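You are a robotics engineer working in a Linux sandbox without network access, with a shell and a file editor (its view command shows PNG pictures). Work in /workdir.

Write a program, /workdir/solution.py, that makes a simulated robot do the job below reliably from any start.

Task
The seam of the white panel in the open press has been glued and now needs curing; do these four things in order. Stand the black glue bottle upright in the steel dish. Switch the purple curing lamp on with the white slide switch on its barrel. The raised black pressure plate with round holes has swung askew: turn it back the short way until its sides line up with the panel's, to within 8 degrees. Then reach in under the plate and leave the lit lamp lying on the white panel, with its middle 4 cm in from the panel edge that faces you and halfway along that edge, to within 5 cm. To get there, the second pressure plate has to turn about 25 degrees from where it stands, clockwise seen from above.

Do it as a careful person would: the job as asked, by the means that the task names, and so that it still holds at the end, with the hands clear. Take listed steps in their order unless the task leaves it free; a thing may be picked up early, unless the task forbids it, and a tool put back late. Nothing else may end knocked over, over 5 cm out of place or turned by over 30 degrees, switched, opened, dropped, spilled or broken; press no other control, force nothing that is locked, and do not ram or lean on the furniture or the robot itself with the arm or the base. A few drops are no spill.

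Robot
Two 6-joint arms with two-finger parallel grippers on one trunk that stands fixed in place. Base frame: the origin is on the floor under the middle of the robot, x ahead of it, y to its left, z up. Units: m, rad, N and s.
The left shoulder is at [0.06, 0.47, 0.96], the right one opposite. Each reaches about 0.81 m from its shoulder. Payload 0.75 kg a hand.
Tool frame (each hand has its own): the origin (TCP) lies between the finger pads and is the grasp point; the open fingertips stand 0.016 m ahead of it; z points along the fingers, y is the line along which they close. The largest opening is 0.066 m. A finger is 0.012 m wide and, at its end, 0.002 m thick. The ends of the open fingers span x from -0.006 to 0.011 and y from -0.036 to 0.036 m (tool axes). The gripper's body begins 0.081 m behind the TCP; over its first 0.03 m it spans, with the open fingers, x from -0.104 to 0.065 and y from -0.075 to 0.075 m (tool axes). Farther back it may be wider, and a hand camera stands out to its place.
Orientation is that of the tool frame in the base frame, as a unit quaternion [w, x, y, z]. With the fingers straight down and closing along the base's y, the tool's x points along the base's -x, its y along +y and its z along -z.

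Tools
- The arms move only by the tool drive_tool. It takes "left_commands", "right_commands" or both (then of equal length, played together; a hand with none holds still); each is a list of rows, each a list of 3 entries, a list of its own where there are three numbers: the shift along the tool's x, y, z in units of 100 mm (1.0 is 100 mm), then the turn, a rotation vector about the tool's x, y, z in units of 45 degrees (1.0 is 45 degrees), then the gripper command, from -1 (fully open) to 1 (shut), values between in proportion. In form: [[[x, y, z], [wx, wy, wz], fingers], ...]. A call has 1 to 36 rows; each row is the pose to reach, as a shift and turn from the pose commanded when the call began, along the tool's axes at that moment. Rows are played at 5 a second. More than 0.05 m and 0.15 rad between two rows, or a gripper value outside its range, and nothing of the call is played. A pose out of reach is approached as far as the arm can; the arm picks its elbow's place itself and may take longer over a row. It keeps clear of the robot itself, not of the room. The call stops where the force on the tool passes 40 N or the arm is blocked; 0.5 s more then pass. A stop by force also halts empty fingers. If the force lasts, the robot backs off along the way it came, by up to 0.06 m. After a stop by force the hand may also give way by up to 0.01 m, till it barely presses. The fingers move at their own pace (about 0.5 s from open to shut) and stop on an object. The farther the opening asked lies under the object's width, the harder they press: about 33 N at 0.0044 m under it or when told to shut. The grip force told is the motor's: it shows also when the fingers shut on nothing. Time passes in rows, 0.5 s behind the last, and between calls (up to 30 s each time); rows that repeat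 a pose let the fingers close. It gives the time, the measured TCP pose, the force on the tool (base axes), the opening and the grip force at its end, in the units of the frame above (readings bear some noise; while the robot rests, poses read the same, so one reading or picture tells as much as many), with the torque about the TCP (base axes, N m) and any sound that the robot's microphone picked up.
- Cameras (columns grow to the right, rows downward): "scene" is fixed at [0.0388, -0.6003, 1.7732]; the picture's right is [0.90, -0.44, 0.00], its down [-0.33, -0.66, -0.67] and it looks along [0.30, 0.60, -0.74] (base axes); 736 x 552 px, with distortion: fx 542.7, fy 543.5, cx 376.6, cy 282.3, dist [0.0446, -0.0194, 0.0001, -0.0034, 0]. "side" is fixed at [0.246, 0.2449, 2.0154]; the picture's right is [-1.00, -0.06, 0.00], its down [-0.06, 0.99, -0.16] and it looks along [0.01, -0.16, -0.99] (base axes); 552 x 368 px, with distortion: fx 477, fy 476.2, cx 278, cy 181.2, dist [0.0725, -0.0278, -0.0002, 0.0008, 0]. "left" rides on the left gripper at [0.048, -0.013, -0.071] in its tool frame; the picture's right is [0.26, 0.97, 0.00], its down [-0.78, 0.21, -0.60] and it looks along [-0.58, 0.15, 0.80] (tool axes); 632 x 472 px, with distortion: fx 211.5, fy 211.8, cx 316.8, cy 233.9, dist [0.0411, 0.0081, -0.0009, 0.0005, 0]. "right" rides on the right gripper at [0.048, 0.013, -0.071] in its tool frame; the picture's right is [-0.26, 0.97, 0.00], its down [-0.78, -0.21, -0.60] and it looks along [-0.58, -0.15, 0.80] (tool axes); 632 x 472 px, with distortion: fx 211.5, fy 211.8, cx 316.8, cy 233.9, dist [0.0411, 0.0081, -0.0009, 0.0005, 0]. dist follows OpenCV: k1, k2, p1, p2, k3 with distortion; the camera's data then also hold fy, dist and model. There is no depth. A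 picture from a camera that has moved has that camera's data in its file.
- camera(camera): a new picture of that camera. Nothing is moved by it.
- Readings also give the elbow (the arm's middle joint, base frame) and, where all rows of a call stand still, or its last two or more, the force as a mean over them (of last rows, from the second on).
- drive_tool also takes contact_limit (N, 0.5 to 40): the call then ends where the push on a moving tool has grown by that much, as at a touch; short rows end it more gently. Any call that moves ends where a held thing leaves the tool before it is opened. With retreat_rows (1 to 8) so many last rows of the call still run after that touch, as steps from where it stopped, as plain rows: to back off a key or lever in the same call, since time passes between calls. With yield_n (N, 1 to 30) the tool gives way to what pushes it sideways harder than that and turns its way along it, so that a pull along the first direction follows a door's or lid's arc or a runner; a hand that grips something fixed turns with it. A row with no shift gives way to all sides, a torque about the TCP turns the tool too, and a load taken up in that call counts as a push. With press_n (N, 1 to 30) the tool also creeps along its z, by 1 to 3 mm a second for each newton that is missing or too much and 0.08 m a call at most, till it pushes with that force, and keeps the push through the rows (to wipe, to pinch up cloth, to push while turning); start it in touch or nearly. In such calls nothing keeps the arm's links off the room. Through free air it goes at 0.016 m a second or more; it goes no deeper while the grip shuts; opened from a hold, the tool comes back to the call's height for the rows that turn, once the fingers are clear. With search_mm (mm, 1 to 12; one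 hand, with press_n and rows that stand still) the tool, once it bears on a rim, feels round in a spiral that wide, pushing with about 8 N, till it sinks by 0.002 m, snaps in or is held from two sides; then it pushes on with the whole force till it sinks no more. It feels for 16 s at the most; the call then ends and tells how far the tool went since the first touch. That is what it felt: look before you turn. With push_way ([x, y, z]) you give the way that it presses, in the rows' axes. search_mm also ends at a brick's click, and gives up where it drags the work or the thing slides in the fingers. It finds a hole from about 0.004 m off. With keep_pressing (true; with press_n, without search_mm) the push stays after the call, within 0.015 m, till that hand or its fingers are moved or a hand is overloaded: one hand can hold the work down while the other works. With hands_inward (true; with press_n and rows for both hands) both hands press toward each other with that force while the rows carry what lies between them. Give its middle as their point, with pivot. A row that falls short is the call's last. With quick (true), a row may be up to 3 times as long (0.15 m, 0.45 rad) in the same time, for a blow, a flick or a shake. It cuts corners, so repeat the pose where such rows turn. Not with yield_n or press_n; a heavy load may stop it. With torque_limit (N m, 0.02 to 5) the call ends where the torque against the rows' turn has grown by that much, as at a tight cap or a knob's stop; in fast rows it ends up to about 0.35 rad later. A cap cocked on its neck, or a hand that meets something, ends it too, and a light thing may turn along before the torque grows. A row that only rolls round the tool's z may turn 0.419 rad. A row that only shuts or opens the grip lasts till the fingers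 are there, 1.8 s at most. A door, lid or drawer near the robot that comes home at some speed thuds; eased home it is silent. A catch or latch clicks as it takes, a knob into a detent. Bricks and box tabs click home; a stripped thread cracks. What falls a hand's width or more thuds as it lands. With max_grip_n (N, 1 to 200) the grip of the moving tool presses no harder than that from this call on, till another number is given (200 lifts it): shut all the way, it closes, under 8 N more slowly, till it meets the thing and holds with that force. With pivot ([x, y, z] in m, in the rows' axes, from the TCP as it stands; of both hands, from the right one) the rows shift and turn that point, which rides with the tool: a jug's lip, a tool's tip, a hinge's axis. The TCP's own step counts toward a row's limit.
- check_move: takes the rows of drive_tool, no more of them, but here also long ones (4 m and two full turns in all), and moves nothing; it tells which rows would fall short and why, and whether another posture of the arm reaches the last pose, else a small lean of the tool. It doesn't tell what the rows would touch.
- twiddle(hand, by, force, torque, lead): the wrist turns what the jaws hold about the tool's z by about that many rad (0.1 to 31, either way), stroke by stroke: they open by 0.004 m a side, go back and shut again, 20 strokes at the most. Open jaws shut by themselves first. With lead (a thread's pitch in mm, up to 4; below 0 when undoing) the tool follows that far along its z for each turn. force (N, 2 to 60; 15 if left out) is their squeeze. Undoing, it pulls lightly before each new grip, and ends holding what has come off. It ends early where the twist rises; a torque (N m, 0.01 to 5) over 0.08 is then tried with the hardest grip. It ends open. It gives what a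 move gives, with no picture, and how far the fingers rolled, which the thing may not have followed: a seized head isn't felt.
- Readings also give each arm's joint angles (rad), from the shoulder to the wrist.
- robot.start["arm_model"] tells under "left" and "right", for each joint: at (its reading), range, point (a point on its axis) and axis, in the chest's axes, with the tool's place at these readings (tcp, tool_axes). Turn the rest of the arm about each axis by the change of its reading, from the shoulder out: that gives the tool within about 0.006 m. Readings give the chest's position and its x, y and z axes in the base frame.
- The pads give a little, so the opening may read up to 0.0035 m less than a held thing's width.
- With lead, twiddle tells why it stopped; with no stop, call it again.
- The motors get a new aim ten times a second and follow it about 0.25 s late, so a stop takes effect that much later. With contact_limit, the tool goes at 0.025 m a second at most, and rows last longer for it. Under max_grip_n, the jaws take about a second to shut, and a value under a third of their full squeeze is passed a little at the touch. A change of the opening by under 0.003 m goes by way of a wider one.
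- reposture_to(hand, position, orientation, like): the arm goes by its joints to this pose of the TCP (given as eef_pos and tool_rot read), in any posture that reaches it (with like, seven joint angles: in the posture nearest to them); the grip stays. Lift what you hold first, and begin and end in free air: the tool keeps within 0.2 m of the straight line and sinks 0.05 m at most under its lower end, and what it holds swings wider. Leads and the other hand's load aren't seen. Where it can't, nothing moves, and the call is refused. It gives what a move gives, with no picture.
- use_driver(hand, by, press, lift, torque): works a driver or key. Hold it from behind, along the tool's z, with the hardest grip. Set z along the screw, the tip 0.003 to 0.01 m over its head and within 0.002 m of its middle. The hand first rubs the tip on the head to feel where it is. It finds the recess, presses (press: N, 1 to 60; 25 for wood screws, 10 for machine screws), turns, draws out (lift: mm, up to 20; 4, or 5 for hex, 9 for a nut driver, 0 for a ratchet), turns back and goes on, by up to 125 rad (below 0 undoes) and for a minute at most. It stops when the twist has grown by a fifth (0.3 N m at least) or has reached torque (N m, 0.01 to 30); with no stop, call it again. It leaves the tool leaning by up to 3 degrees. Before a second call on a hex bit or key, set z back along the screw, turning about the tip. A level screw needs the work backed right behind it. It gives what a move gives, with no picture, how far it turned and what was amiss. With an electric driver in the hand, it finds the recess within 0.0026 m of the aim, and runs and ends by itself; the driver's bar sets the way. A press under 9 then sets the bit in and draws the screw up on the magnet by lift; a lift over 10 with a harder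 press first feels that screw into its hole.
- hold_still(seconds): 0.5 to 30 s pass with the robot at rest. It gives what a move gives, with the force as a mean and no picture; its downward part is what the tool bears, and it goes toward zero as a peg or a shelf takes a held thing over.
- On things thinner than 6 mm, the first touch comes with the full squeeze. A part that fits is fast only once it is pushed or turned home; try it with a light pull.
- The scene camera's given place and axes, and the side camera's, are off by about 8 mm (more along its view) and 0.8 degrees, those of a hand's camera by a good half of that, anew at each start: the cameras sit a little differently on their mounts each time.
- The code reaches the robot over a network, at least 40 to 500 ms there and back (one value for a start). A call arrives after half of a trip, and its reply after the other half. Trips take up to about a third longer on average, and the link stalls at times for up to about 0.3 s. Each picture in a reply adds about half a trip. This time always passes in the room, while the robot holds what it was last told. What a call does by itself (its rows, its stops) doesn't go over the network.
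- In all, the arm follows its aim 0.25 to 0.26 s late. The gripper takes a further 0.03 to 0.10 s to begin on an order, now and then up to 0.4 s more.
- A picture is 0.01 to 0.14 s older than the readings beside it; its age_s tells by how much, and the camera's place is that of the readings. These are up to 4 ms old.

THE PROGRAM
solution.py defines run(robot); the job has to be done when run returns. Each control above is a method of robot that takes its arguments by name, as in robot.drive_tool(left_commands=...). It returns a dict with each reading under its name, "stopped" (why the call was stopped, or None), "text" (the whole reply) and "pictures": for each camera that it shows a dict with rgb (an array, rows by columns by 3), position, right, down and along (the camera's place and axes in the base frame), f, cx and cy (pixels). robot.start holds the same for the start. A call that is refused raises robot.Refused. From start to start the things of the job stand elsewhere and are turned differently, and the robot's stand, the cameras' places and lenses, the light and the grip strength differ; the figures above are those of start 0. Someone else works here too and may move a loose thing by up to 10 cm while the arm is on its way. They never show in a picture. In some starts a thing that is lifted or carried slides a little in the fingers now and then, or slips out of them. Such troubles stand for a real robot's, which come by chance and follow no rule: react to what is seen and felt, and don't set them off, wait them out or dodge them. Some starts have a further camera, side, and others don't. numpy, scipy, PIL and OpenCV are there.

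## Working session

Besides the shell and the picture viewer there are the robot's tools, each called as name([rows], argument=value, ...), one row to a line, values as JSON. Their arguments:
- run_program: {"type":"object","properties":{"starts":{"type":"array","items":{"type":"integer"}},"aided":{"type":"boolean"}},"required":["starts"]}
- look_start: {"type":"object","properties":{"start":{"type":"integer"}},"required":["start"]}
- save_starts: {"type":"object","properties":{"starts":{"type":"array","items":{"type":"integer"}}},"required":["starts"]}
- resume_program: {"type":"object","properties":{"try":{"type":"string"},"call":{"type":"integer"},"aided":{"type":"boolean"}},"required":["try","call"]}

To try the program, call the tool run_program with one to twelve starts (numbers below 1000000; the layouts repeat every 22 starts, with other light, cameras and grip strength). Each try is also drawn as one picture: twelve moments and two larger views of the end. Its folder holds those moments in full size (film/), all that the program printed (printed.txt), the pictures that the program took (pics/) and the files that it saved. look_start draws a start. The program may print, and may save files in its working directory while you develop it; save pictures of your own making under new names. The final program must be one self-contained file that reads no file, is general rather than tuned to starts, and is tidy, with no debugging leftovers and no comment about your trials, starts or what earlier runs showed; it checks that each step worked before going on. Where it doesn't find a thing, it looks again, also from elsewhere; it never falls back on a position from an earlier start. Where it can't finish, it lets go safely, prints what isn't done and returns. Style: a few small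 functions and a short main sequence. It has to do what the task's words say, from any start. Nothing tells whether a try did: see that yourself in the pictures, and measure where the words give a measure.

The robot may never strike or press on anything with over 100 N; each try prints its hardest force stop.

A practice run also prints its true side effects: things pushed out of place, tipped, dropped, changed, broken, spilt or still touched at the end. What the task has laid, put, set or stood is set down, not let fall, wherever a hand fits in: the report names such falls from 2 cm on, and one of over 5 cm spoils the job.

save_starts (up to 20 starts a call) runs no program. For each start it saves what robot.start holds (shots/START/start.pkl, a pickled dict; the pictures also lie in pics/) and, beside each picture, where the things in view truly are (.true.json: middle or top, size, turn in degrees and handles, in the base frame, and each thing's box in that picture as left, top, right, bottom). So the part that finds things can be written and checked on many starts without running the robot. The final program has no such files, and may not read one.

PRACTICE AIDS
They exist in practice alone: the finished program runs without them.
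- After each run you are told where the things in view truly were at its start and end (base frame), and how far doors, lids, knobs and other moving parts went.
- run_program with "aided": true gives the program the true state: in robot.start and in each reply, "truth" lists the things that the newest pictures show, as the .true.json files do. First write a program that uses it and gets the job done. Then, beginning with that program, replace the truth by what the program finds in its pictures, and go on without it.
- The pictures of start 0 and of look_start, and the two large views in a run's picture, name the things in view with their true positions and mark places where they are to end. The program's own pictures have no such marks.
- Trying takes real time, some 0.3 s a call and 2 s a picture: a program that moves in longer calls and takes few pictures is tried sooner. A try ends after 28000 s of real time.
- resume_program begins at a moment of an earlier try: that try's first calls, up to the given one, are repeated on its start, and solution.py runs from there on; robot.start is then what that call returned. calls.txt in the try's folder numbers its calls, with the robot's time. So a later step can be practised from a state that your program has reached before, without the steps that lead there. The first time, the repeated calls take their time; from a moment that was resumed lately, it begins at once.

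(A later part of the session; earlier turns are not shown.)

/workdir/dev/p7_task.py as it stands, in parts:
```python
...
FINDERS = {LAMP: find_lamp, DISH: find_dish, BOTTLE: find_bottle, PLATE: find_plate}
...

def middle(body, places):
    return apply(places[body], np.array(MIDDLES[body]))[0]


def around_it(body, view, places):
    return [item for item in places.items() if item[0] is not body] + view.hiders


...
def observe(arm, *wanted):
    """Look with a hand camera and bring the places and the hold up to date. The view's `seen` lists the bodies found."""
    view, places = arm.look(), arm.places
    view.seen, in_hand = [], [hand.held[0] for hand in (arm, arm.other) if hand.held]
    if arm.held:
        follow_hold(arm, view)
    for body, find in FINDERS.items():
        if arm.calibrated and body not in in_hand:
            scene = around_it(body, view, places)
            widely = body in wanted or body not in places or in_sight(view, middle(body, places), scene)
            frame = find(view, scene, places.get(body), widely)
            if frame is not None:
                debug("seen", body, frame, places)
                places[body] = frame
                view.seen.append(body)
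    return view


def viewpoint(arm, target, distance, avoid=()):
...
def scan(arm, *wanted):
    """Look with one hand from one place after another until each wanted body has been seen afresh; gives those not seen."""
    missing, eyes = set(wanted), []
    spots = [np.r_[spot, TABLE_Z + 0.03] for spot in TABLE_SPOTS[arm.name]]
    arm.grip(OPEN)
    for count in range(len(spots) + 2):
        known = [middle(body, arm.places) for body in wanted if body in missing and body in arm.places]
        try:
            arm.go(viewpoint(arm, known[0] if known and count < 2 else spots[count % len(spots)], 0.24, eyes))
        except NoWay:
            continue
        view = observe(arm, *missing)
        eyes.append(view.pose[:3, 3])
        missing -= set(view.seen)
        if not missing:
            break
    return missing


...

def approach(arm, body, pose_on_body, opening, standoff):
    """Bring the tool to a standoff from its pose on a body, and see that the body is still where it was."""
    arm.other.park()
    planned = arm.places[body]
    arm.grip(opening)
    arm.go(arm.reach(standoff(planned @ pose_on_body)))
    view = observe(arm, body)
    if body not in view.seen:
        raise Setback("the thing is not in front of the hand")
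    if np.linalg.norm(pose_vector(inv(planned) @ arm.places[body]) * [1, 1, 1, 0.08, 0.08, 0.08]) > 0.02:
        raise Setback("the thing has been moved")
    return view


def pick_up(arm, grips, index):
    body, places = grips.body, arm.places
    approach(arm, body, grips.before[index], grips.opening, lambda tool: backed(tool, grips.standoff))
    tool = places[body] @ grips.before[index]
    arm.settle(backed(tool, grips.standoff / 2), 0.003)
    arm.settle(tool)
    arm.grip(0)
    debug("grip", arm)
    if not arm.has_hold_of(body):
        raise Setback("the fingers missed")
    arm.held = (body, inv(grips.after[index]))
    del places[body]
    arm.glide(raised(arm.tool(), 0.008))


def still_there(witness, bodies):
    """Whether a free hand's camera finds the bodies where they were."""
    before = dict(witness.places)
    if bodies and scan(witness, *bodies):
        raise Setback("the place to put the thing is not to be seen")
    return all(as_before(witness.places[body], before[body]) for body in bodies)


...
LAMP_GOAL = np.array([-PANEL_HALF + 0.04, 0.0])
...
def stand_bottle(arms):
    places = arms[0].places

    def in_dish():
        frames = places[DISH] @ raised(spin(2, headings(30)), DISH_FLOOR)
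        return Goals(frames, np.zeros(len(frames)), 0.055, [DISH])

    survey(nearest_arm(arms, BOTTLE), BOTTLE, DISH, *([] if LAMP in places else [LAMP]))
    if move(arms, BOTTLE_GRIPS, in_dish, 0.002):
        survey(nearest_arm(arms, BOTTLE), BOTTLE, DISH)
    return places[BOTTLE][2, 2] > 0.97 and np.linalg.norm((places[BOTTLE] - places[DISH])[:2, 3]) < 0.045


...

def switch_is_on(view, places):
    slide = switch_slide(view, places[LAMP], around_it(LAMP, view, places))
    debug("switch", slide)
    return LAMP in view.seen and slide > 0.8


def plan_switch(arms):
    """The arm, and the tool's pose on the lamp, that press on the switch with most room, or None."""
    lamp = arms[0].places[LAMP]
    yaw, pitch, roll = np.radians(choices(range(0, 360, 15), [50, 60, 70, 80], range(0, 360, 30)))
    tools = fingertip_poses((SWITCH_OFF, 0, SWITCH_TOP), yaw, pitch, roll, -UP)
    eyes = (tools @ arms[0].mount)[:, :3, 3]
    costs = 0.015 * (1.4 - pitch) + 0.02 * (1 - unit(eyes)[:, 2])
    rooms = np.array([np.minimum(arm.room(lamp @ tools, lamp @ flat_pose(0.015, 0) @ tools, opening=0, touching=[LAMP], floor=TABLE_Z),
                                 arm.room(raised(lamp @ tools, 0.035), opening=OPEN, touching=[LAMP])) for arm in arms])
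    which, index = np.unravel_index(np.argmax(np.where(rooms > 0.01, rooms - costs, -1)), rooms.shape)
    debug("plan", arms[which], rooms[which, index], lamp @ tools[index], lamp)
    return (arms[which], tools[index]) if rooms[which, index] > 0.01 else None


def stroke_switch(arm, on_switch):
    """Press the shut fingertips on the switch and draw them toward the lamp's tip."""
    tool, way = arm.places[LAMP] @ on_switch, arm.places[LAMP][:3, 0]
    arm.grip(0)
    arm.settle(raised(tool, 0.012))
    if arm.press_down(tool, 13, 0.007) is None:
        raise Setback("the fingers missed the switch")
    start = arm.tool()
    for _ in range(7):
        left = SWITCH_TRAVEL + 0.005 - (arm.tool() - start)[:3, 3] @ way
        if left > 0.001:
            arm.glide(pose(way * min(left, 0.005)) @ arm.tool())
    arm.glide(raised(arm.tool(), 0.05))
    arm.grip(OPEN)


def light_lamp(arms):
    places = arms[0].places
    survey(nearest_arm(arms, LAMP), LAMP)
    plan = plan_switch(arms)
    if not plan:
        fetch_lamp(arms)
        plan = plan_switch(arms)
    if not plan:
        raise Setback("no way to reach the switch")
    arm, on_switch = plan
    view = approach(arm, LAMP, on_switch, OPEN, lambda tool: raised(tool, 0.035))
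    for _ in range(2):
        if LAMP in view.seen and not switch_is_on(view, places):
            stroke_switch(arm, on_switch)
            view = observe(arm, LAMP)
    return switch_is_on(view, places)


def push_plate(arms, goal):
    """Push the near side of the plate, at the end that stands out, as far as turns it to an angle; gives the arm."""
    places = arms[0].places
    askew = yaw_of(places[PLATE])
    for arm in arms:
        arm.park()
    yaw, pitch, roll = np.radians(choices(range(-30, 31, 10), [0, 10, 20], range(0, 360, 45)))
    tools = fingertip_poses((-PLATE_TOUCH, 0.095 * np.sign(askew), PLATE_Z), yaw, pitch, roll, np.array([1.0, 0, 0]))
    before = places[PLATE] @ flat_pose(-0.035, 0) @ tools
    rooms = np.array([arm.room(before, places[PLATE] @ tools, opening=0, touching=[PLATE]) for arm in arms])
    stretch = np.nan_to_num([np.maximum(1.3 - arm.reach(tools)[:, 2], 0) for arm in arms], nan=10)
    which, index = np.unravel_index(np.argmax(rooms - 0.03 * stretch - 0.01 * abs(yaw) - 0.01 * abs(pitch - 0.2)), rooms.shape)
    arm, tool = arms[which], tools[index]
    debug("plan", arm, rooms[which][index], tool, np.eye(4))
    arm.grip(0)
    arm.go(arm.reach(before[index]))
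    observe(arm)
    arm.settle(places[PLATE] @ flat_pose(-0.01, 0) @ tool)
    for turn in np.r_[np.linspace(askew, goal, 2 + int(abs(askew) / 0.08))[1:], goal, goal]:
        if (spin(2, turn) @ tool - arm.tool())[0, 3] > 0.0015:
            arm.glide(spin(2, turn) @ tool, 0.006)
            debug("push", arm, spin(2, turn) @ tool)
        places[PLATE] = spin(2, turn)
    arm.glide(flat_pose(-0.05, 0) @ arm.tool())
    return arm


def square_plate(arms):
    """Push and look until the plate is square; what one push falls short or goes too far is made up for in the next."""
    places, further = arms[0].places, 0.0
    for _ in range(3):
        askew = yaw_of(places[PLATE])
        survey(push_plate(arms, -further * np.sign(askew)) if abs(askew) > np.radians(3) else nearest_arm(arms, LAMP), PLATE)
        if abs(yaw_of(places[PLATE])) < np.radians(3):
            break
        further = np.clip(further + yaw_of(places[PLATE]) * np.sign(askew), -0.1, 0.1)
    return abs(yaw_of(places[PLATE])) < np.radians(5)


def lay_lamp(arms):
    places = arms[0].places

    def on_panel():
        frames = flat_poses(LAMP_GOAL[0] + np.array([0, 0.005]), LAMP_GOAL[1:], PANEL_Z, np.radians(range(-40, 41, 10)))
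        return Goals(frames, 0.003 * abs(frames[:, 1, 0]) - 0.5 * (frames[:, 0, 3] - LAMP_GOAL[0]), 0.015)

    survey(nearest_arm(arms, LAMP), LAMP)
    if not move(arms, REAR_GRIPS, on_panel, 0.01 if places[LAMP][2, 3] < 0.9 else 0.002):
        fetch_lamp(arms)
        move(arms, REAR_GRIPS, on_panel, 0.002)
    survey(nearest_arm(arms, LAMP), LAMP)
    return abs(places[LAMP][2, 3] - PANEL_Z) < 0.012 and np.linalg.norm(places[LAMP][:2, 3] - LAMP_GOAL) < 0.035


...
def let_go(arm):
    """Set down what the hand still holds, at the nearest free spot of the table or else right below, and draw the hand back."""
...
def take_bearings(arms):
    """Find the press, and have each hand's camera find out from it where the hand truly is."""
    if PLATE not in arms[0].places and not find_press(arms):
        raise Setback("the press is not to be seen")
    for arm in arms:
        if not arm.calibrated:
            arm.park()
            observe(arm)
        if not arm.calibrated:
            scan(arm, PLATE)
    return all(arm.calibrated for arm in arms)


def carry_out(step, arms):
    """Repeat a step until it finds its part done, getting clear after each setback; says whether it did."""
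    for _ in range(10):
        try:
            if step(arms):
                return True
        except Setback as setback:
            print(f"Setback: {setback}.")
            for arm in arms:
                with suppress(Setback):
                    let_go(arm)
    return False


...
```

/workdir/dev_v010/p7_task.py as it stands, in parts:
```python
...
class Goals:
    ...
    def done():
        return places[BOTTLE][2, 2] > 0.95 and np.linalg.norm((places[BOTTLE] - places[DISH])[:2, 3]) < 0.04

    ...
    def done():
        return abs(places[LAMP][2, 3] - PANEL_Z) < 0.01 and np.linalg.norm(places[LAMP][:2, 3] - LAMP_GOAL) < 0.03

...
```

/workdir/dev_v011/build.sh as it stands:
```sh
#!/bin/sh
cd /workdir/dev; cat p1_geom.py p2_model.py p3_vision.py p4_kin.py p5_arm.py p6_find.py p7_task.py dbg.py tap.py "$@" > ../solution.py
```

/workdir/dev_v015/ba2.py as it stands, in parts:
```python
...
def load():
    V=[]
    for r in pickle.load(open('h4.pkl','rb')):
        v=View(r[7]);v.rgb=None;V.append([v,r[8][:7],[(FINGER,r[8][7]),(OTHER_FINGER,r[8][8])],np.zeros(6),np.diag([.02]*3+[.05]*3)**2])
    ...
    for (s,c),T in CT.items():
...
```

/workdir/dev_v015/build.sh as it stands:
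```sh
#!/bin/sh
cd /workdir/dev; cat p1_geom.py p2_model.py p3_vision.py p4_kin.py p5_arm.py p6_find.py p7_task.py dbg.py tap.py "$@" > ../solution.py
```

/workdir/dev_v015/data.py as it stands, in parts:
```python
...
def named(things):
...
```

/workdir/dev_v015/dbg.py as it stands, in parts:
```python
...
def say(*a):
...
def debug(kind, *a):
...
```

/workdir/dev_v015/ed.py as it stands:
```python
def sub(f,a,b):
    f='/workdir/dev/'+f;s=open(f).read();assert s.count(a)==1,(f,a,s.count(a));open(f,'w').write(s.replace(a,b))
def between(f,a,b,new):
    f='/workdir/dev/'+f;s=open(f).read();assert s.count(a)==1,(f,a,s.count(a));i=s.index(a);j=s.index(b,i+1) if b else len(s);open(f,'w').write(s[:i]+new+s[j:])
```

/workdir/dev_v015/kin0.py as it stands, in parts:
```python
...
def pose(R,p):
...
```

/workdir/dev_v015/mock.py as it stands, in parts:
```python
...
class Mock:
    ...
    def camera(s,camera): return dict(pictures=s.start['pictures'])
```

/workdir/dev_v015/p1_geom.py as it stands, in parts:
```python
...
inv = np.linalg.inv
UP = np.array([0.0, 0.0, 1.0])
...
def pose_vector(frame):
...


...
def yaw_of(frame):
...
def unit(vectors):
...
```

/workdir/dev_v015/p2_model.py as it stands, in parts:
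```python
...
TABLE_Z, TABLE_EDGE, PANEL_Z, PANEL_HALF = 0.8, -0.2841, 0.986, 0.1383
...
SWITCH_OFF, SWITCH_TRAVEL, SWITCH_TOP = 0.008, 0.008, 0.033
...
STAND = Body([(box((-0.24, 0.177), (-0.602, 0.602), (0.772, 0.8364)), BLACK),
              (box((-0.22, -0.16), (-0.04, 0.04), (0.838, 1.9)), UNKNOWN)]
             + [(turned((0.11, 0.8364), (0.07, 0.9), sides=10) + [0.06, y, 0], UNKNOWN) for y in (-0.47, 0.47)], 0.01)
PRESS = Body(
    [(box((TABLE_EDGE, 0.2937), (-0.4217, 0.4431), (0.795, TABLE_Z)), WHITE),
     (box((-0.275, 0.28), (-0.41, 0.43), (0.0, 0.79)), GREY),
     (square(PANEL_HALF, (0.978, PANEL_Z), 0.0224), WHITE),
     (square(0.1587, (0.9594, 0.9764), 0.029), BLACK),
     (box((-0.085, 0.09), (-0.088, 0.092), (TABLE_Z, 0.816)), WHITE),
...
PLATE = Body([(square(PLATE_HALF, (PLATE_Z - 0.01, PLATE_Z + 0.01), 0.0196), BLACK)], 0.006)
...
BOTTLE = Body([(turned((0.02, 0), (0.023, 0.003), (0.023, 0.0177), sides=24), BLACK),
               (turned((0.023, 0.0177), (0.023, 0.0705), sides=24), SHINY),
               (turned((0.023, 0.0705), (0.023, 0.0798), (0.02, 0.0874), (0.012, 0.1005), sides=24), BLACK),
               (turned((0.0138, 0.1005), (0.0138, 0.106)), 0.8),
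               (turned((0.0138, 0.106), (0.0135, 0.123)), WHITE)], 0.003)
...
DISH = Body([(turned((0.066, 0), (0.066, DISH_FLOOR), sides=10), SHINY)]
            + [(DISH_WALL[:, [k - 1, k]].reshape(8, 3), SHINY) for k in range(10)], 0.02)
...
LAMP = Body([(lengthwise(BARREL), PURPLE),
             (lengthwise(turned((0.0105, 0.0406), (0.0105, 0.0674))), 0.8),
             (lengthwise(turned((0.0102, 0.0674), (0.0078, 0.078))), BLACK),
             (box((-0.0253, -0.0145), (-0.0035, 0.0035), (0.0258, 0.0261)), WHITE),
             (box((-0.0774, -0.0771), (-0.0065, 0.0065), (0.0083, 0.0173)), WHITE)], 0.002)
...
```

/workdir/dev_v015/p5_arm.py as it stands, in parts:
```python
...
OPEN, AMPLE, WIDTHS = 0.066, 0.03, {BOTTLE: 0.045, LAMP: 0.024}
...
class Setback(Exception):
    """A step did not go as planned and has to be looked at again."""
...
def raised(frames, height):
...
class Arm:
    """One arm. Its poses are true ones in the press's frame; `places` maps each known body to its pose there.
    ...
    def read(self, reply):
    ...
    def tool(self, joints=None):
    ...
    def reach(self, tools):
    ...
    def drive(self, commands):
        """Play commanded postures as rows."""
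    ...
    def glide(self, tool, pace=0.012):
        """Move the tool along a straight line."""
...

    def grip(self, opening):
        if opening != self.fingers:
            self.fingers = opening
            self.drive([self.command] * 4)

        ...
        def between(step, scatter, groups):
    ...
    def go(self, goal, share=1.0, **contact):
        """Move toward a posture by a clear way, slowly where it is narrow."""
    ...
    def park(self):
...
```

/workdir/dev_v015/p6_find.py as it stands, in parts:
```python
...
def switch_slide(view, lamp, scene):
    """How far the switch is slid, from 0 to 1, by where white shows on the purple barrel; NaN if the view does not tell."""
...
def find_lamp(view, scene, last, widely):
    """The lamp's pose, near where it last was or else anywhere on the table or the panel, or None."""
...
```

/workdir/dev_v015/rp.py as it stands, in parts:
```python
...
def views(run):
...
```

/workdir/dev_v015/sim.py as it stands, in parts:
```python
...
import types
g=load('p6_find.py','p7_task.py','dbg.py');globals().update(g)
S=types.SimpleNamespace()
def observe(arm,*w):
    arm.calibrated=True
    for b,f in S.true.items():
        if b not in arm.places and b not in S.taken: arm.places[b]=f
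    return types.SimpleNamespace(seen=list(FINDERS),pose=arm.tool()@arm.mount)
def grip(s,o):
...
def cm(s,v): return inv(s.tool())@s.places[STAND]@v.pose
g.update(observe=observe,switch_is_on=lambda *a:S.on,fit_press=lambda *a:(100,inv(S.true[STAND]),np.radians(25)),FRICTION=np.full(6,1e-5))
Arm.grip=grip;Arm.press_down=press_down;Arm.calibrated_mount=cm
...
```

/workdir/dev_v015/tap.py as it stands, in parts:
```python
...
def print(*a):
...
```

```bash
cd /workdir; python3 - <<'E'
import pickle,glob,collections,re
st,L=pickle.load(open('runs/015_start18/log.pkl','rb'))
for j in (121,124): print(L[j][2]['text'][-700:],'\n',list(L[j][2].keys()))
C=collections.Counter()
for f in glob.glob('runs/01[0135]*/log.pkl'):
    st,L=pickle.load(open(f,'rb'))
    for j,e in enumerate(L):
        if e[0]=='drive_tool':
            for l in e[2]['text'].split('\n'):
                if not re.match(r'(t:|left_|right_|chest)',l): C[(f[5:16],re.sub(r'[-\d.]+','#',l)[:170])]+=1
for k,v in sorted(C.items(),key=lambda kv:kv[0][1]): print(v,k)
E
grep -B3 -A8 "look 8 r" runs/015_start18/say.txt | cut -c1-150
```

```text
: [1.164, 0.581, 0.0, 1.868, -0.78, 1.747, 2.627]
left_elbow: [0.1449, 0.2731, 1.1781]
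left hand out of reach, approached as far as the arm can: row 1 (row 1: the arm would meet the other arm; short by 0.004 m and 0.017 rad)
right_eef_pos: [0.2302, 0.0548, 0.8969]
right_tool_rot: [0.499, -0.346, 0.749, 0.266]
right_contact_force: [1.4, 9.6, -8.2]
right_moment: [0.1, -0.1, -0.1]
right_opening: 0.0661
right_grip_force: 0.1
right_joint angles: [1.417, 0.471, 0.0, 1.979, -2.309, 0.641, 2.669]
right_elbow: [0.089, -0.283, 1.1999]
left joints allow a turn about the tool's z of: [5.585, -0.349]
chest position: [0.0001, -0.0001, 0.9601]
chest axes: [[1.0, 0.0, 0.0], [0.0, 1.0, 0.0], [0.0, 0.0, 1.0]] 
 ['stopped', 'text', 't', 'left_eef_pos', 'left_tool_rot', 'left_contact_force', 'left_moment', 'left_opening', 'left_grip_force', 'left_joint angles', 'left_elbow', 'left hand out of reach, approached as far as the arm can', 'right_eef_pos', 'right_tool_rot', 'right_contact_force', 'right_moment', 'right_opening', 'right_grip_force', 'right_joint angles', 'right_elbow', "left joints allow a turn about the tool's z of", 'chest position', 'chest axes', 'pictures']
 [1.164, 0.581, 0.0, 1.868, -0.78, 1.745, 2.639]
left_elbow: [0.1449, 0.2731, 1.1781]
left hand out of reach, approached as far as the arm can: row 1 (row 1: the arm would meet the other arm; short by 0.004 m and 0.0 rad)
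right_eef_pos: [0.2305, 0.0546, 0.8973]
right_tool_rot: [0.498, -0.346, 0.749, 0.267]
right_contact_force: [1.1, 9.1, -8.1]
right_moment: [0.09, -0.11, -0.12]
right_opening: 0.0661
right_grip_force: 0.1
right_joint angles: [1.417, 0.469, 0.0, 1.979, -2.309, 0.641, 2.669]
right_elbow: [0.089, -0.283, 1.1999]
left joints allow a turn about the tool's z of: [1.396, -0.349]
chest position: [0.0001, -0.0001, 0.9601]
chest axes: [[1.0, 0.0, 0.0], [0.0, 1.0, 0.0], [0.0, 0.0, 1.0]] 
 ['stopped', 'text', 't', 'left_eef_pos', 'left_tool_rot', 'left_contact_force', 'left_moment', 'left_opening', 'left_grip_force', 'left_joint angles', 'left_elbow', 'left hand out of reach, approached as far as the arm can', 'right_eef_pos', 'right_tool_rot', 'right_contact_force', 'right_moment', 'right_opening', 'right_grip_force', 'right_joint angles', 'right_elbow', "left joints allow a turn about the tool's z of", 'chest position', 'chest axes', 'pictures']
1 ('010_start5/', 'heard: click')
6 ('011_start8/', 'heard: click')
1 ('010_start6/', 'heard: click')
1 ('011_start7/', 'heard: click')
1 ('010_start4/', 'heard: click')
3 ('011_start11', 'heard: click')
1 ('015_start21', 'heard: click')
1 ('015_start13', 'heard: click')
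1 ('010_start2/', 'heard: click')
1 ('015_start15', 'heard: click')
1 ('015_start20', 'heard: click')
2 ('011_start10', 'heard: click')
1 ('015_start14', 'heard: click')
1 ('015_start17', 'heard: click')
1 ('015_start16', 'heard: click')
1 ('015_start18', 'heard: click')
1 ('011_start12', 'heard: click')
1 ('011_start9/', 'heard: click')
1 ('010_start1/', 'heard: click')
1 ('013_start10', 'heard: thud')
1 ('013_start0/', 'heard: thud')
8 ('015_start18', 'left hand out of reach, approached as far as the arm can: row # (row #: the arm would meet the other arm; short by # m and # rad)')
48 ('010_start5/', "left joints allow a turn about the tool's z of: [#, #]")
33 ('011_start8/', "left joints allow a turn about the tool's z of: [#, #]")
49 ('013_start10', "left joints allow a turn about the tool's z of: [#, #]")
31 ('010_start6/', "left joints allow a turn about the tool's z of: [#, #]")
37 ('011_start7/', "left joints allow a turn about the tool's z of: [#, #]")
30 ('010_start4/', "left joints allow a turn about the tool's z of: [#, #]")
30 ('011_start11', "left joints allow a turn about the tool's z of: [#, #]")
48 ('015_start21', "left joints allow a turn about the tool's z of: [#, #]")
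33 ('015_start13', "left joints allow a turn about the tool's z of: [#, #]")
48 ('010_start2/', "left joints allow a turn about the tool's z of: [#, #]")
46 ('015_start15', "left joints allow a turn about the tool's z of: [#, #]")
36 ('015_start20', "left joints allow a turn about the tool's z of: [#, #]")
30 ('011_start10', "left joints allow a turn about the tool's z of: [#, #]")
73 ('010_start3/', "left joints allow a turn about the tool's z of: [#, #]")
48 ('015_start14', "left joints allow a turn about the tool's z of: [#, #]")
46 ('013_start5/', "left joints allow a turn about the tool's z of: [#, #]")
89 ('015_start17', "left joints allow a turn about the tool's z of: [#, #]")
55 ('015_start16', "left joints allow a turn about the tool's z of: [#, #]")
69 ('015_start18', "left joints allow a turn about the tool's z of: [#, #]")
29 ('011_start12', "left joints allow a turn about the tool's z of: [#, #]")
31 ('011_start9/', "left joints allow a turn about the tool's z of: [#, #]")
29 ('010_start1/', "left joints allow a turn about the tool's z of: [#, #]")
48 ('013_start0/', "left joints allow a turn about the tool's z of: [#, #]")
3 ('011_start8/', "right hand out of reach, approached as far as the arm can: row # (row #: the arm would meet the robot's body; short by # m and # rad)")
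95 ('010_start5/', "right joints allow a turn about the tool's z of: [#, #]")
173 ('011_start8/', "right joints allow a turn about the tool's z of: [#, #]")
5 ('013_start10', "right joints allow a turn about the tool's z of: [#, #]")
84 ('010_start6/', "right joints allow a turn about the tool's z of: [#, #]")
79 ('011_start7/', "right joints allow a turn about the tool's z of: [#, #]")
81 ('010_start4/', "right joints allow a turn about the tool's z of: [#, #]")
111 ('011_start11', "right joints allow a turn about the tool's z of: [#, #]")
70 ('015_start21', "right joints allow a turn about the tool's z of: [#, #]")
88 ('015_start13', "right joints allow a turn about the tool's z of: [#, #]")
45 ('010_start2/', "right joints allow a turn about the tool's z of: [#, #]")
83 ('015_start15', "right joints allow a turn about the tool's z of: [#, #]")
77 ('015_start20', "right joints allow a turn about the tool's z of: [#, #]")
85 ('011_start10', "right joints allow a turn about the tool's z of: [#, #]")
15 ('010_start3/', "right joints allow a turn about the tool's z of: [#, #]")
78 ('015_start14', "right joints allow a turn about the tool's z of: [#, #]")
3 ('013_start5/', "right joints allow a turn about the tool's z of: [#, #]")
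34 ('015_start17', "right joints allow a turn about the tool's z of: [#, #]")
65 ('015_start16', "right joints allow a turn about the tool's z of: [#, #]")
53 ('015_start18', "right joints allow a turn about the tool's z of: [#, #]")
84 ('011_start12', "right joints allow a turn about the tool's z of: [#, #]")
85 ('011_start9/', "right joints allow a turn about the tool's z of: [#, #]")
85 ('010_start1/', "right joints allow a turn about the tool's z of: [#, #]")
3 ('013_start0/', "right joints allow a turn about the tool's z of: [#, #]")
1 ('013_start5/', 'stopped in row # (left hand): the force on the tool passed its limit at # N (the readings are from after the stop); the commanded pose is now the measured one')
1 ('010_start6/', 'stopped in row # (right hand): the force on the tool passed its limit at # N (the readings are from after the stop); the commanded pose is now the measured one')
2 ('011_start10', 'stopped in row # (right hand): the force on the tool passed its limit at # N (the readings are from after the stop); the commanded pose is now the measured one')
2 ('011_start8/', 'stopped in row # (right hand): the held thing left the tool; the commanded pose is now the measured one')
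1 ('010_start6/', 'stopped in row # (right hand): the held thing left the tool; the commanded pose is now the measured one')
1 ('015_start15', 'stopped in row # (right hand): the held thing left the tool; the commanded pose is now the measured one')
22 ('010_start6/', 'stops so far: #, the hardest at # N')
51 ('011_start10', 'stops so far: #, the hardest at # N')
36 ('013_start5/', 'stops so far: #, the hardest at # N')
    dish 0.35 [-0.24, 0.44] 0.6
    plate 0 24.6
route 0.022 4
look 8 r [-0.373  0.131  0.889] [39. 20. -0.] d 14.3 1.5 89 0.86
    lamp []
    dish 0.44 [0.12, 0.05] 0.25
    plate 0 24.6
look 9 r [-0.311  0.08   0.893] [59. 21. -1.] d 4.6 0.8 99 0.67
    lamp []
    dish 0.59 [-0.21, 0.27] 1.0
  seen dish [-0.206  0.274  0.8  ] 0.0 1.0
    plate 15 25.4
```

```bash
cd /workdir; cat > dev/sw.py <<'E'
# sw.py RUN.. : each switch stroke: motion of the tool along the lamp / across / up (mm from the press), load, clicks
import pickle,sys,glob,re,numpy as np
for pat in sys.argv[1:]:
  for d in sorted(glob.glob(f'/workdir/runs/{pat}*')):
    st,L=pickle.load(open(d+'/log.pkl','rb'));on=False;p0=None
    for j,e in enumerate(L):
        if e[0]=='say':
            if e[1].startswith('PRINT STEP'): on='switching' in e[1]
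            m=re.match(r'  seen lamp \[(.*)\] (\S+)',e[1])
            if m: a=np.radians(float(m[2]));lp=np.array(m[1].split(),float)
            if on and e[1].startswith('down') and last[h+'_opening']<.005:
                p0=np.array(last[h+'_eef_pos']);R=np.array([[np.cos(a),np.sin(a),0],[-np.sin(a),np.cos(a),0],[0,0,1]]);s=d[14:]+' '+e[1][5:]+(' C' if 'heard' in last else '')+' |';l0=lp
            if p0 is not None and e[1].startswith('switch'): print(s,'lamp',np.round(R@(lp-l0)*1000)[:2].astype(int),e[1][7:]);p0=None
        if e[0]=='drive_tool':
            h='right' if 'right_commands' in e[1] else 'left';last=e[2]
            if p0 is not None:
                if last[h+'_opening']<.005 or 'heard' in last: s+=' %.1f,%.1f,%.0f(%.0f)'%(*(R@(np.array(last[h+'_eef_pos'])-p0)*1000),last[h+'_contact_force'][2])+('C' if 'heard' in last else '')
            elif 'heard' in last: print('   heard',j,last['heard'],h,last[h+'_eef_pos'])
E
python3 dev/sw.py 011 015; python3 - <<'E'
import pickle
st,L=pickle.load(open('/workdir/runs/011_start8/log.pkl','rb'))
for j,e in enumerate(L):
    if e[0]=='drive_tool':
        for k,v in e[2].items():
            if 'out of reach' in k: print(j,len(e[1]['right_commands']),v,e[2]['right_eef_pos'],e[2]['right_tool_rot'],e[2]['right_joint angles'])
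E
```

```text
   heard 167 click right [0.2404, -0.0194, 0.8483]
011_start10 [ 0.2  1.8 -1.3] 24 | 3.6,-0.2,0(14) 6.3,-0.4,0(17)C 12.1,-1.5,0(16) 12.5,-1.5,0(18) 8.8,0.5,20(-9) lamp [ 7 -1] 0.93
   heard 237 click right [0.2933, -0.1474, 0.8465]
011_start11 [0.6 0.6 0.6] 22 C | 5.0,-0.1,0(20) 8.6,-1.0,-0(23)C 11.5,-1.8,-0(25) 12.8,-2.2,-0(24) 7.5,3.2,26(-10) lamp [ 4 -2] 0.58
   heard 262 click right [0.2958, -0.1412, 0.8467]
011_start11 [ 0.6  2.1 -0.5] 21 | 2.1,-1.1,-0(22) 6.0,-2.2,-0(23) 9.6,-3.2,-0(23) 12.5,-3.7,-0(23) 11.9,3.1,28(-6) lamp [9 0] 0.91
011_start12 [ 1.4  1.9 -0.6] 23 | 0.4,-0.1,0(16) 5.4,-0.0,-0(17) 8.1,-0.1,0(16)C 9.0,0.0,0(16) 11.6,0.2,0(17) 21.3,7.4,27(-10) lamp [12  6] 0.94
011_start7 [ 1.1  1.3 -0.9] 21 | 0.9,0.1,0(8) 5.1,0.1,0(9) 8.7,-0.3,0(6)C 13.2,-0.7,0(7) 22.1,-2.5,37(-11) lamp [8 0] 0.96
011_start8 [ 0.9  0.6 -1.9] 19 | 5.9,0.0,0(16) 9.9,1.1,0(19)C 12.8,2.0,0(19) 6.9,2.1,24(-8) lamp [7 3] 0.35
011_start8 [ 1.   1.5 -1.9] 21 | 4.6,0.3,0(20)C 10.2,1.1,0(20) 13.8,1.7,0(19) 8.8,-0.4,25(-9) lamp [10  1] 0.28
011_start8 [ 1.9  0.7 -0.4] 20 | 4.5,0.1,0(17)C 7.8,2.0,0(19) 12.3,4.2,0(18) 7.5,4.9,25(-9) lamp [9 5] 0.27
011_start8 [ 1.   1.4 -0.4] 18 | 5.8,0.3,0(15)C 9.4,-0.9,0(18) 12.0,-1.4,0(18) 14.1,-1.7,0(18) 10.0,-4.7,27(-10) lamp [ 8 -4] 0.54
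   heard 380 click right [0.2915, -0.0753, 0.8442]
   heard 383 click right [0.2916, -0.0755, 0.8438]
011_start8 [ 2.5  2.2 -2.3] 21 C | 2.3,1.1,0(21) 5.2,3.0,0(20) 8.9,4.0,0(20) 13.1,4.7,0(19) 11.7,1.8,30(-9) lamp [12  3] 0.96
011_start9 [ 1.9  0.9 -1.4] 27 | 5.8,-0.2,0(20) 8.2,-0.8,0(22)C 12.5,-2.0,-0(19) 13.5,2.6,41(-11) lamp [ 6 -2] 0.97
015_start13 [ 2.1  1.2 -1.2] 20 | 0.2,-0.2,0(16) 6.0,-0.3,0(15) 8.3,-0.5,-0(15)C 8.9,-0.4,-0(14) 11.1,-0.4,0(14) 12.4,-0.5,0(14) 21.7,6.4,30(-9) lamp [9 1] 0.92
015_start14 [ 1.5  1.1 -1.4] 21 | 7.5,0.0,-0(18)C 7.6,-0.3,-0(18) 8.8,-1.2,0(19) 10.3,-1.7,0(18) 11.9,-2.0,0(18) 22.3,8.7,19(-8) lamp [14  5] 0.89
015_start15 [-0.2  2.2 -2.9] 24 | 6.4,0.2,0(22)C 6.6,0.5,-0(24) 7.3,1.1,-0(24) 9.5,1.6,-0(24) 18.0,2.1,-0(26) 28.3,14.2,17(-9) lamp [18 10] 0.92
015_start16 [ 1.5  3.2 -0.2] 22 | 4.5,-0.1,0(15)C 6.1,-1.4,0(19) 9.8,-2.7,0(18) 13.3,-3.7,0(18) 13.7,2.2,39(-11) lamp [11 -2] 0.97
015_start17 [ 1.6  0.1 -2.8] 20 | 0.2,-0.0,0(12) 4.6,-0.1,0(11) 8.3,0.0,0(10)C 11.2,1.4,0(11) 13.4,1.6,1(8) 23.6,5.9,30(-9) lamp [12  4] 0.86
015_start18 [ 1.2  2.5 -1.5] 21 | 1.6,0.7,-0(11) 8.0,0.5,0(11)C 8.4,0.7,0(7) 12.5,-0.5,1(8) 18.2,-10.5,28(-11) lamp [11 -3] 0.98
015_start20 [0.6 1.6 0.2] 18 | 3.3,-0.1,0(8) 8.1,-0.0,0(8)C 11.4,0.1,0(7) 13.0,0.4,0(5) 21.8,-2.2,33(-10) lamp [10  0] 0.93
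015_start21 [1.3 1.3 0.8] 20 | 5.2,0.3,0(20) 8.0,0.6,-0(16)C 9.2,1.3,-0(15) 12.8,1.6,0(12) 16.4,-5.9,29(-10) lamp [10 -3] 0.96
286 1 row 1 (row 1: the arm would meet the robot's body; short by 0.004 m and 0.0 rad) [0.3088, -0.0255, 0.8444] [-0.015, 0.938, 0.054, 0.343] [1.297, 0.565, 0.0, 1.665, -0.918, 0.857, -1.353]
287 1 row 1 (row 1: the arm would meet the robot's body; short by 0.004 m and 0.017 rad) [0.3089, -0.0255, 0.8443] [-0.015, 0.938, 0.054, 0.343] [1.297, 0.567, 0.0, 1.665, -0.918, 0.855, -1.351]
288 1 row 1 (row 1: the arm would meet the robot's body; short by 0.005 m and 0.017 rad) [0.3093, -0.0256, 0.8443] [-0.015, 0.938, 0.054, 0.343] [1.297, 0.567, 0.0, 1.665, -0.92, 0.855, -1.351]
```

```bash
cd /workdir/dev; export OMP_NUM_THREADS=1 OPENBLAS_NUM_THREADS=1; cat > t20.py <<'E'
# switch_slide over all logged views in which the lamp was seen
from rp import *
import glob,re
for d in sorted(glob.glob('/workdir/runs/01[15]*'))[int(sys.argv[1])::2]:
    run=d.split('/')[-1];V=views(run);n=-1;out=[];on=False
    for l in open(d+'/say.txt'):
        if l.startswith('look'): n=int(l.split()[1])
        if 'lining' in l: out.append('|')
        if l.startswith('  seen lamp'):
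            v=V[n];sc=[it for it in v.places.items() if it[0] is not LAMP]+v.hiders
            f=find_lamp(v,sc,v.places.get(LAMP),True)
            if f is not None:
                s=switch_slide(v,f,sc)
                if s==s: out.append(f'{n}:{s:.2f}')
    print(run,' '.join(out),flush=True)
E
python3 t20.py 0 > s1.txt & python3 t20.py 1 > s2.txt; wait; cat s1.txt s2.txt
```

```text
011_start10 11:0.08 12:0.93 | 15:0.91 16:0.95 22:0.93
011_start12 11:0.14 12:0.08 13:0.94 | 16:0.94 17:0.92 23:0.96 30:0.98
011_start8 3:0.04 12:0.06 13:0.35 14:0.28 15:0.43 16:0.36 17:0.27 18:0.54 19:0.57 20:0.78 23:0.64 24:0.56 25:0.96 | 28:0.98 29:1.00 34:0.99 38:0.96
015_start13 13:0.14 14:0.07 15:0.92 | 18:0.96 19:0.91 25:0.94 32:0.99
015_start15 1:0.13 10:0.11 11:0.19 12:0.92 | 16:0.92 17:0.91 23:0.95 27:0.98
015_start17 10:0.14 11:0.05 12:0.01 13:0.13 14:0.86 | 18:0.95 19:0.95 24:0.98
015_start20 2:0.26 3:0.21 4:0.15 5:0.25 10:0.04 11:0.09 12:0.93 | 15:0.93 16:0.94 21:0.94 27:0.99
011_start11 3:0.09 10:0.09 11:0.75 15:0.09 16:0.05 17:0.58 18:0.91 | 21:0.93 28:0.99
011_start7 13:0.02 14:0.10 15:0.96 | 18:0.95 19:0.97 24:0.93 31:0.99
011_start9 5:0.14 10:0.11 12:0.11 13:0.00 19:0.14 20:0.07 21:0.97 | 24:0.87
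015_start14 3:0.09 4:0.10 10:0.11 11:0.09 12:0.89 | 16:0.93 17:0.91 23:0.95
015_start16 3:0.17 12:0.01 17:0.19 18:0.10 19:0.97 | 23:0.88
015_start18 3:0.22 15:0.09 16:0.13 17:0.98 | 21:0.91 27:0.99
015_start21 1:0.20 12:0.20 13:0.15 14:0.96 | 18:0.91 19:0.98 23:0.96 29:0.99
```

```bash
cd /workdir/dev; python3 - <<'E'
from ed import *
sub('p5_arm.py','''    def grip(self, opening):''','''    def inch(self, way, distance):
        """Work along a straight line in short steps, against whatever holds the tool back."""
        start = self.tool()
        for _ in range(8):
            covered = (self.tool() - start)[:3, 3] @ way
            if covered < distance - 0.001:
                self.glide(pose(way * min(covered + 0.005, distance)) @ start)

    def grip(self, opening):''')
between('p7_task.py','''    start = arm.tool()
    for _ in range(7):''','''    arm.grip(OPEN)


def light_lamp''','''    arm.inch(way, SWITCH_TRAVEL + 0.005)
    arm.inch(unit(UP + 0.3 * way), 0.005)
    arm.glide(raised(arm.tool(), 0.025))
''')
between('p7_task.py','def approach(','def pick_up(','''def approach(arm, body, pose_on_body, opening, standoff):
    """Bring the tool to a standoff from its pose on a body, and see on the way that the body is still where it was."""
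    arm.other.park()
    planned = arm.places[body]
    arm.grip(opening)
    for share in (0.65, 1):
        arm.go(arm.reach(standoff(planned @ pose_on_body)), share)
        view = observe(arm, body)
        if np.linalg.norm(pose_vector(inv(planned) @ arm.places[body]) * [1, 1, 1, 0.08, 0.08, 0.08]) > 0.02:
            raise Setback("the thing has been moved")
    if body not in view.seen:
        raise Setback("the thing is not in front of the hand")
    return view


''')
sub('p7_task.py','''        raise Setback("the place to put the thing is not to be seen")
''','''        raise Setback("the place to put the thing is not to be seen")
    witness.park()
''')
sub('p7_task.py','''            return
        else:
            arm.other.park()
''','''            return
''')
# the state that every look keeps up to date
sub('p7_task.py','''def middle(body, places):''','''class Places(dict):
    """The pose of each known body in the press's frame, and whether the lamp has been seen switched on."""

    lit = False


def middle(body, places):''')
sub('p7_task.py','''                view.seen.append(body)
    return view''','''                view.seen.append(body)
    view.slide = switch_slide(view, places[LAMP], around_it(LAMP, view, places)) if LAMP in view.seen else np.nan
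    places.lit = places.lit and not view.slide < 0.6
    return view''')
between('p7_task.py','def switch_is_on(','def plan_switch','')
between('p7_task.py','''    view = approach(arm, LAMP, on_switch''','def push_plate','''    view = approach(arm, LAMP, on_switch, OPEN, lambda tool: raised(tool, 0.035))
    for _ in range(2):
        debug("switch", view.slide)
        if LAMP in view.seen and not view.slide > 0.8:
            stroke_switch(arm, on_switch)
            view = observe(arm, LAMP)
    debug("switch", view.slide)
    arm.places.lit = view.slide > 0.8


''')
sub('p7_task.py','''def light_lamp(arms):
    places = arms[0].places
''','''def light_lamp(arms):
''')
sub('p7_task.py','''    return places[BOTTLE][2, 2] > 0.97 and np.linalg.norm((places[BOTTLE] - places[DISH])[:2, 3]) < 0.045
''','''

def bottle_stands(places):
    return (BOTTLE in places and DISH in places and places[BOTTLE][2, 2] > 0.97
            and np.linalg.norm((places[BOTTLE] - places[DISH])[:2, 3]) < 0.045)
''')
sub('p7_task.py','''    return abs(yaw_of(places[PLATE])) < np.radians(5)
''','''

def plate_is_square(places):
    return PLATE in places and abs(yaw_of(places[PLATE])) < np.radians(5)
''')
sub('p7_task.py','''    return abs(places[LAMP][2, 3] - PANEL_Z) < 0.012 and np.linalg.norm(places[LAMP][:2, 3] - LAMP_GOAL) < 0.035
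''','''

def lamp_lies(places):
    return LAMP in places and abs(places[LAMP][2, 3] - PANEL_Z) < 0.012 and np.linalg.norm(places[LAMP][:2, 3] - LAMP_GOAL) < 0.035
''')
sub('p7_task.py','''    return all(arm.calibrated for arm in arms)
''','''    if not all(arm.calibrated for arm in arms):
        raise Setback("a hand's camera does not recognise the press")
''')
between('p7_task.py','def carry_out(',None,'''def carry_out(work, holds, arms):
    """Work at a step until it has gone through and is seen to hold, getting clear after each setback; says whether it does."""
    for _ in range(10):
        try:
            work(arms)
            if holds(arms[0].places):
                return True
        except Setback as setback:
            print(f"Setback: {setback}.")
            for arm in arms:
                with suppress(Setback):
                    let_go(arm)
    return False


STEPS = [("finding the press", take_bearings, lambda places: PLATE in places),
         ("standing the glue bottle in the dish", stand_bottle, bottle_stands),
         ("switching the lamp on", light_lamp, lambda places: places.lit),
         ("lining the plate up with the panel", square_plate, plate_is_square),
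         ("laying the lamp on the panel", lay_lamp, lamp_lies)]


def run(robot):
    """Take the steps in their order, going back to any that is later seen to have come undone."""
    places = Places({PRESS: np.eye(4), STAND: np.eye(4)})
    arms = [Arm(robot, name, places) for name in ("left", "right")]
    arms[0].other, arms[1].other = arms[1], arms[0]
    for name, work, holds in 2 * STEPS:
        debug("step", name)
        if not holds(places) and not carry_out(work, holds, arms):
            break
    for arm in arms:
        with suppress(Setback):
            if arm.calibrated:
                arm.park()
    undone = [name for name, _, holds in STEPS if not holds(places)]
    print("Not done: " + "; ".join(undone) if undone else "Done.")
''')
s=open('sim.py').read()
s=s.replace("return types.SimpleNamespace(seen=list(FINDERS),pose=arm.tool()@arm.mount)","return types.SimpleNamespace(seen=list(FINDERS),pose=arm.tool()@arm.mount,slide=float(S.on))").replace("switch_is_on=lambda *a:S.on,","")
open('sim.py','w').write(s)
E
export OMP_NUM_THREADS=1 OPENBLAS_NUM_THREADS=1; python3 sim.py 1 13 16; grep -n "places\b" rl.py | head
```

```text
1 11s rows 709 | | l16 (14) | l-17 (14) r13   r27 | l30  | r11  | | | | | Done.
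13 11s rows 580 | | (14) l20 (14)  | r21  | r30 | r27  r19   | | | | | Done.
16 8s rows 693 | | l17   | l-1000 r0  r30 | l30  | r11   | | | | | Done.
10:    places={PRESS:np.eye(4),STAND:np.eye(4)};arms={n:Arm(rb,n,places) for n in('left','right')}
11:    arms['left'].other,arms['right'].other=arms['right'],arms['left'];places[STAND]=first[4]['stand'];i=0
18:            a=arms[e[1]];places.clear();places.update({BODY[k]:f for k,f in e[4].items()})
```

```bash
cd /workdir/dev; python3 - <<'E'
from ed import *
sub('p7_task.py','''arms):
            break
    for arm in arms:
        with suppress(Setback):
            if arm.calibrated:
                arm.park()
    undone = [name for name, _, holds in STEPS if not holds(places)]
    print("Not done: " + "; ".join(undone) if undone else "Done.")
''','''arms):
            print("Not done:", "; ".join(step for step, _, done in STEPS if step == name or not done(places)))
            break
    for arm in arms:
        with suppress(Setback):
            if arm.calibrated:
                arm.park()
''')
sub('rl.py',"places={PRESS:np.eye(4),STAND:np.eye(4)}","places=Places({PRESS:np.eye(4),STAND:np.eye(4)})")
E
cat > x3.py <<'E'

# fault injection: the lamp leaves the fingers in each of its first carries
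STEPS[:] = [STEPS[0], STEPS[3], STEPS[4]]
plain_follow, DROP, RND = Arm.follow, [7], np.random.default_rng(5)
def follow(self, path, pace):
    if self.held and self.held[0] is LAMP and DROP[0] and len(path) > 12:
        DROP[0] -= 1
        plain_follow(self, path[:int(RND.uniform(0.15, 0.7) * len(path))], 0.015)
        f = self.tool() @ self.held[1]
        self.grip(0.0275); self.drive([self.command] * 4); self.grip(0)
        t = named(self.robot.camera(camera="scene").get("truth") or [])
        t.update(named(self.robot.camera(camera=self.name).get("truth") or []))
        print("DROP", f[:3, 3].round(2), Rotation.from_matrix(f[:3, :3]).as_euler("ZYX", degrees=True).round()[1:], [np.round(t[k]["centre"], 3).tolist() for k in ("lamp", "switch") if k in t])
        raise Setback("injected")
    plain_follow(self, path, pace)
Arm.follow = follow
E
./build.sh x3.py
```

```text
(no output)
```

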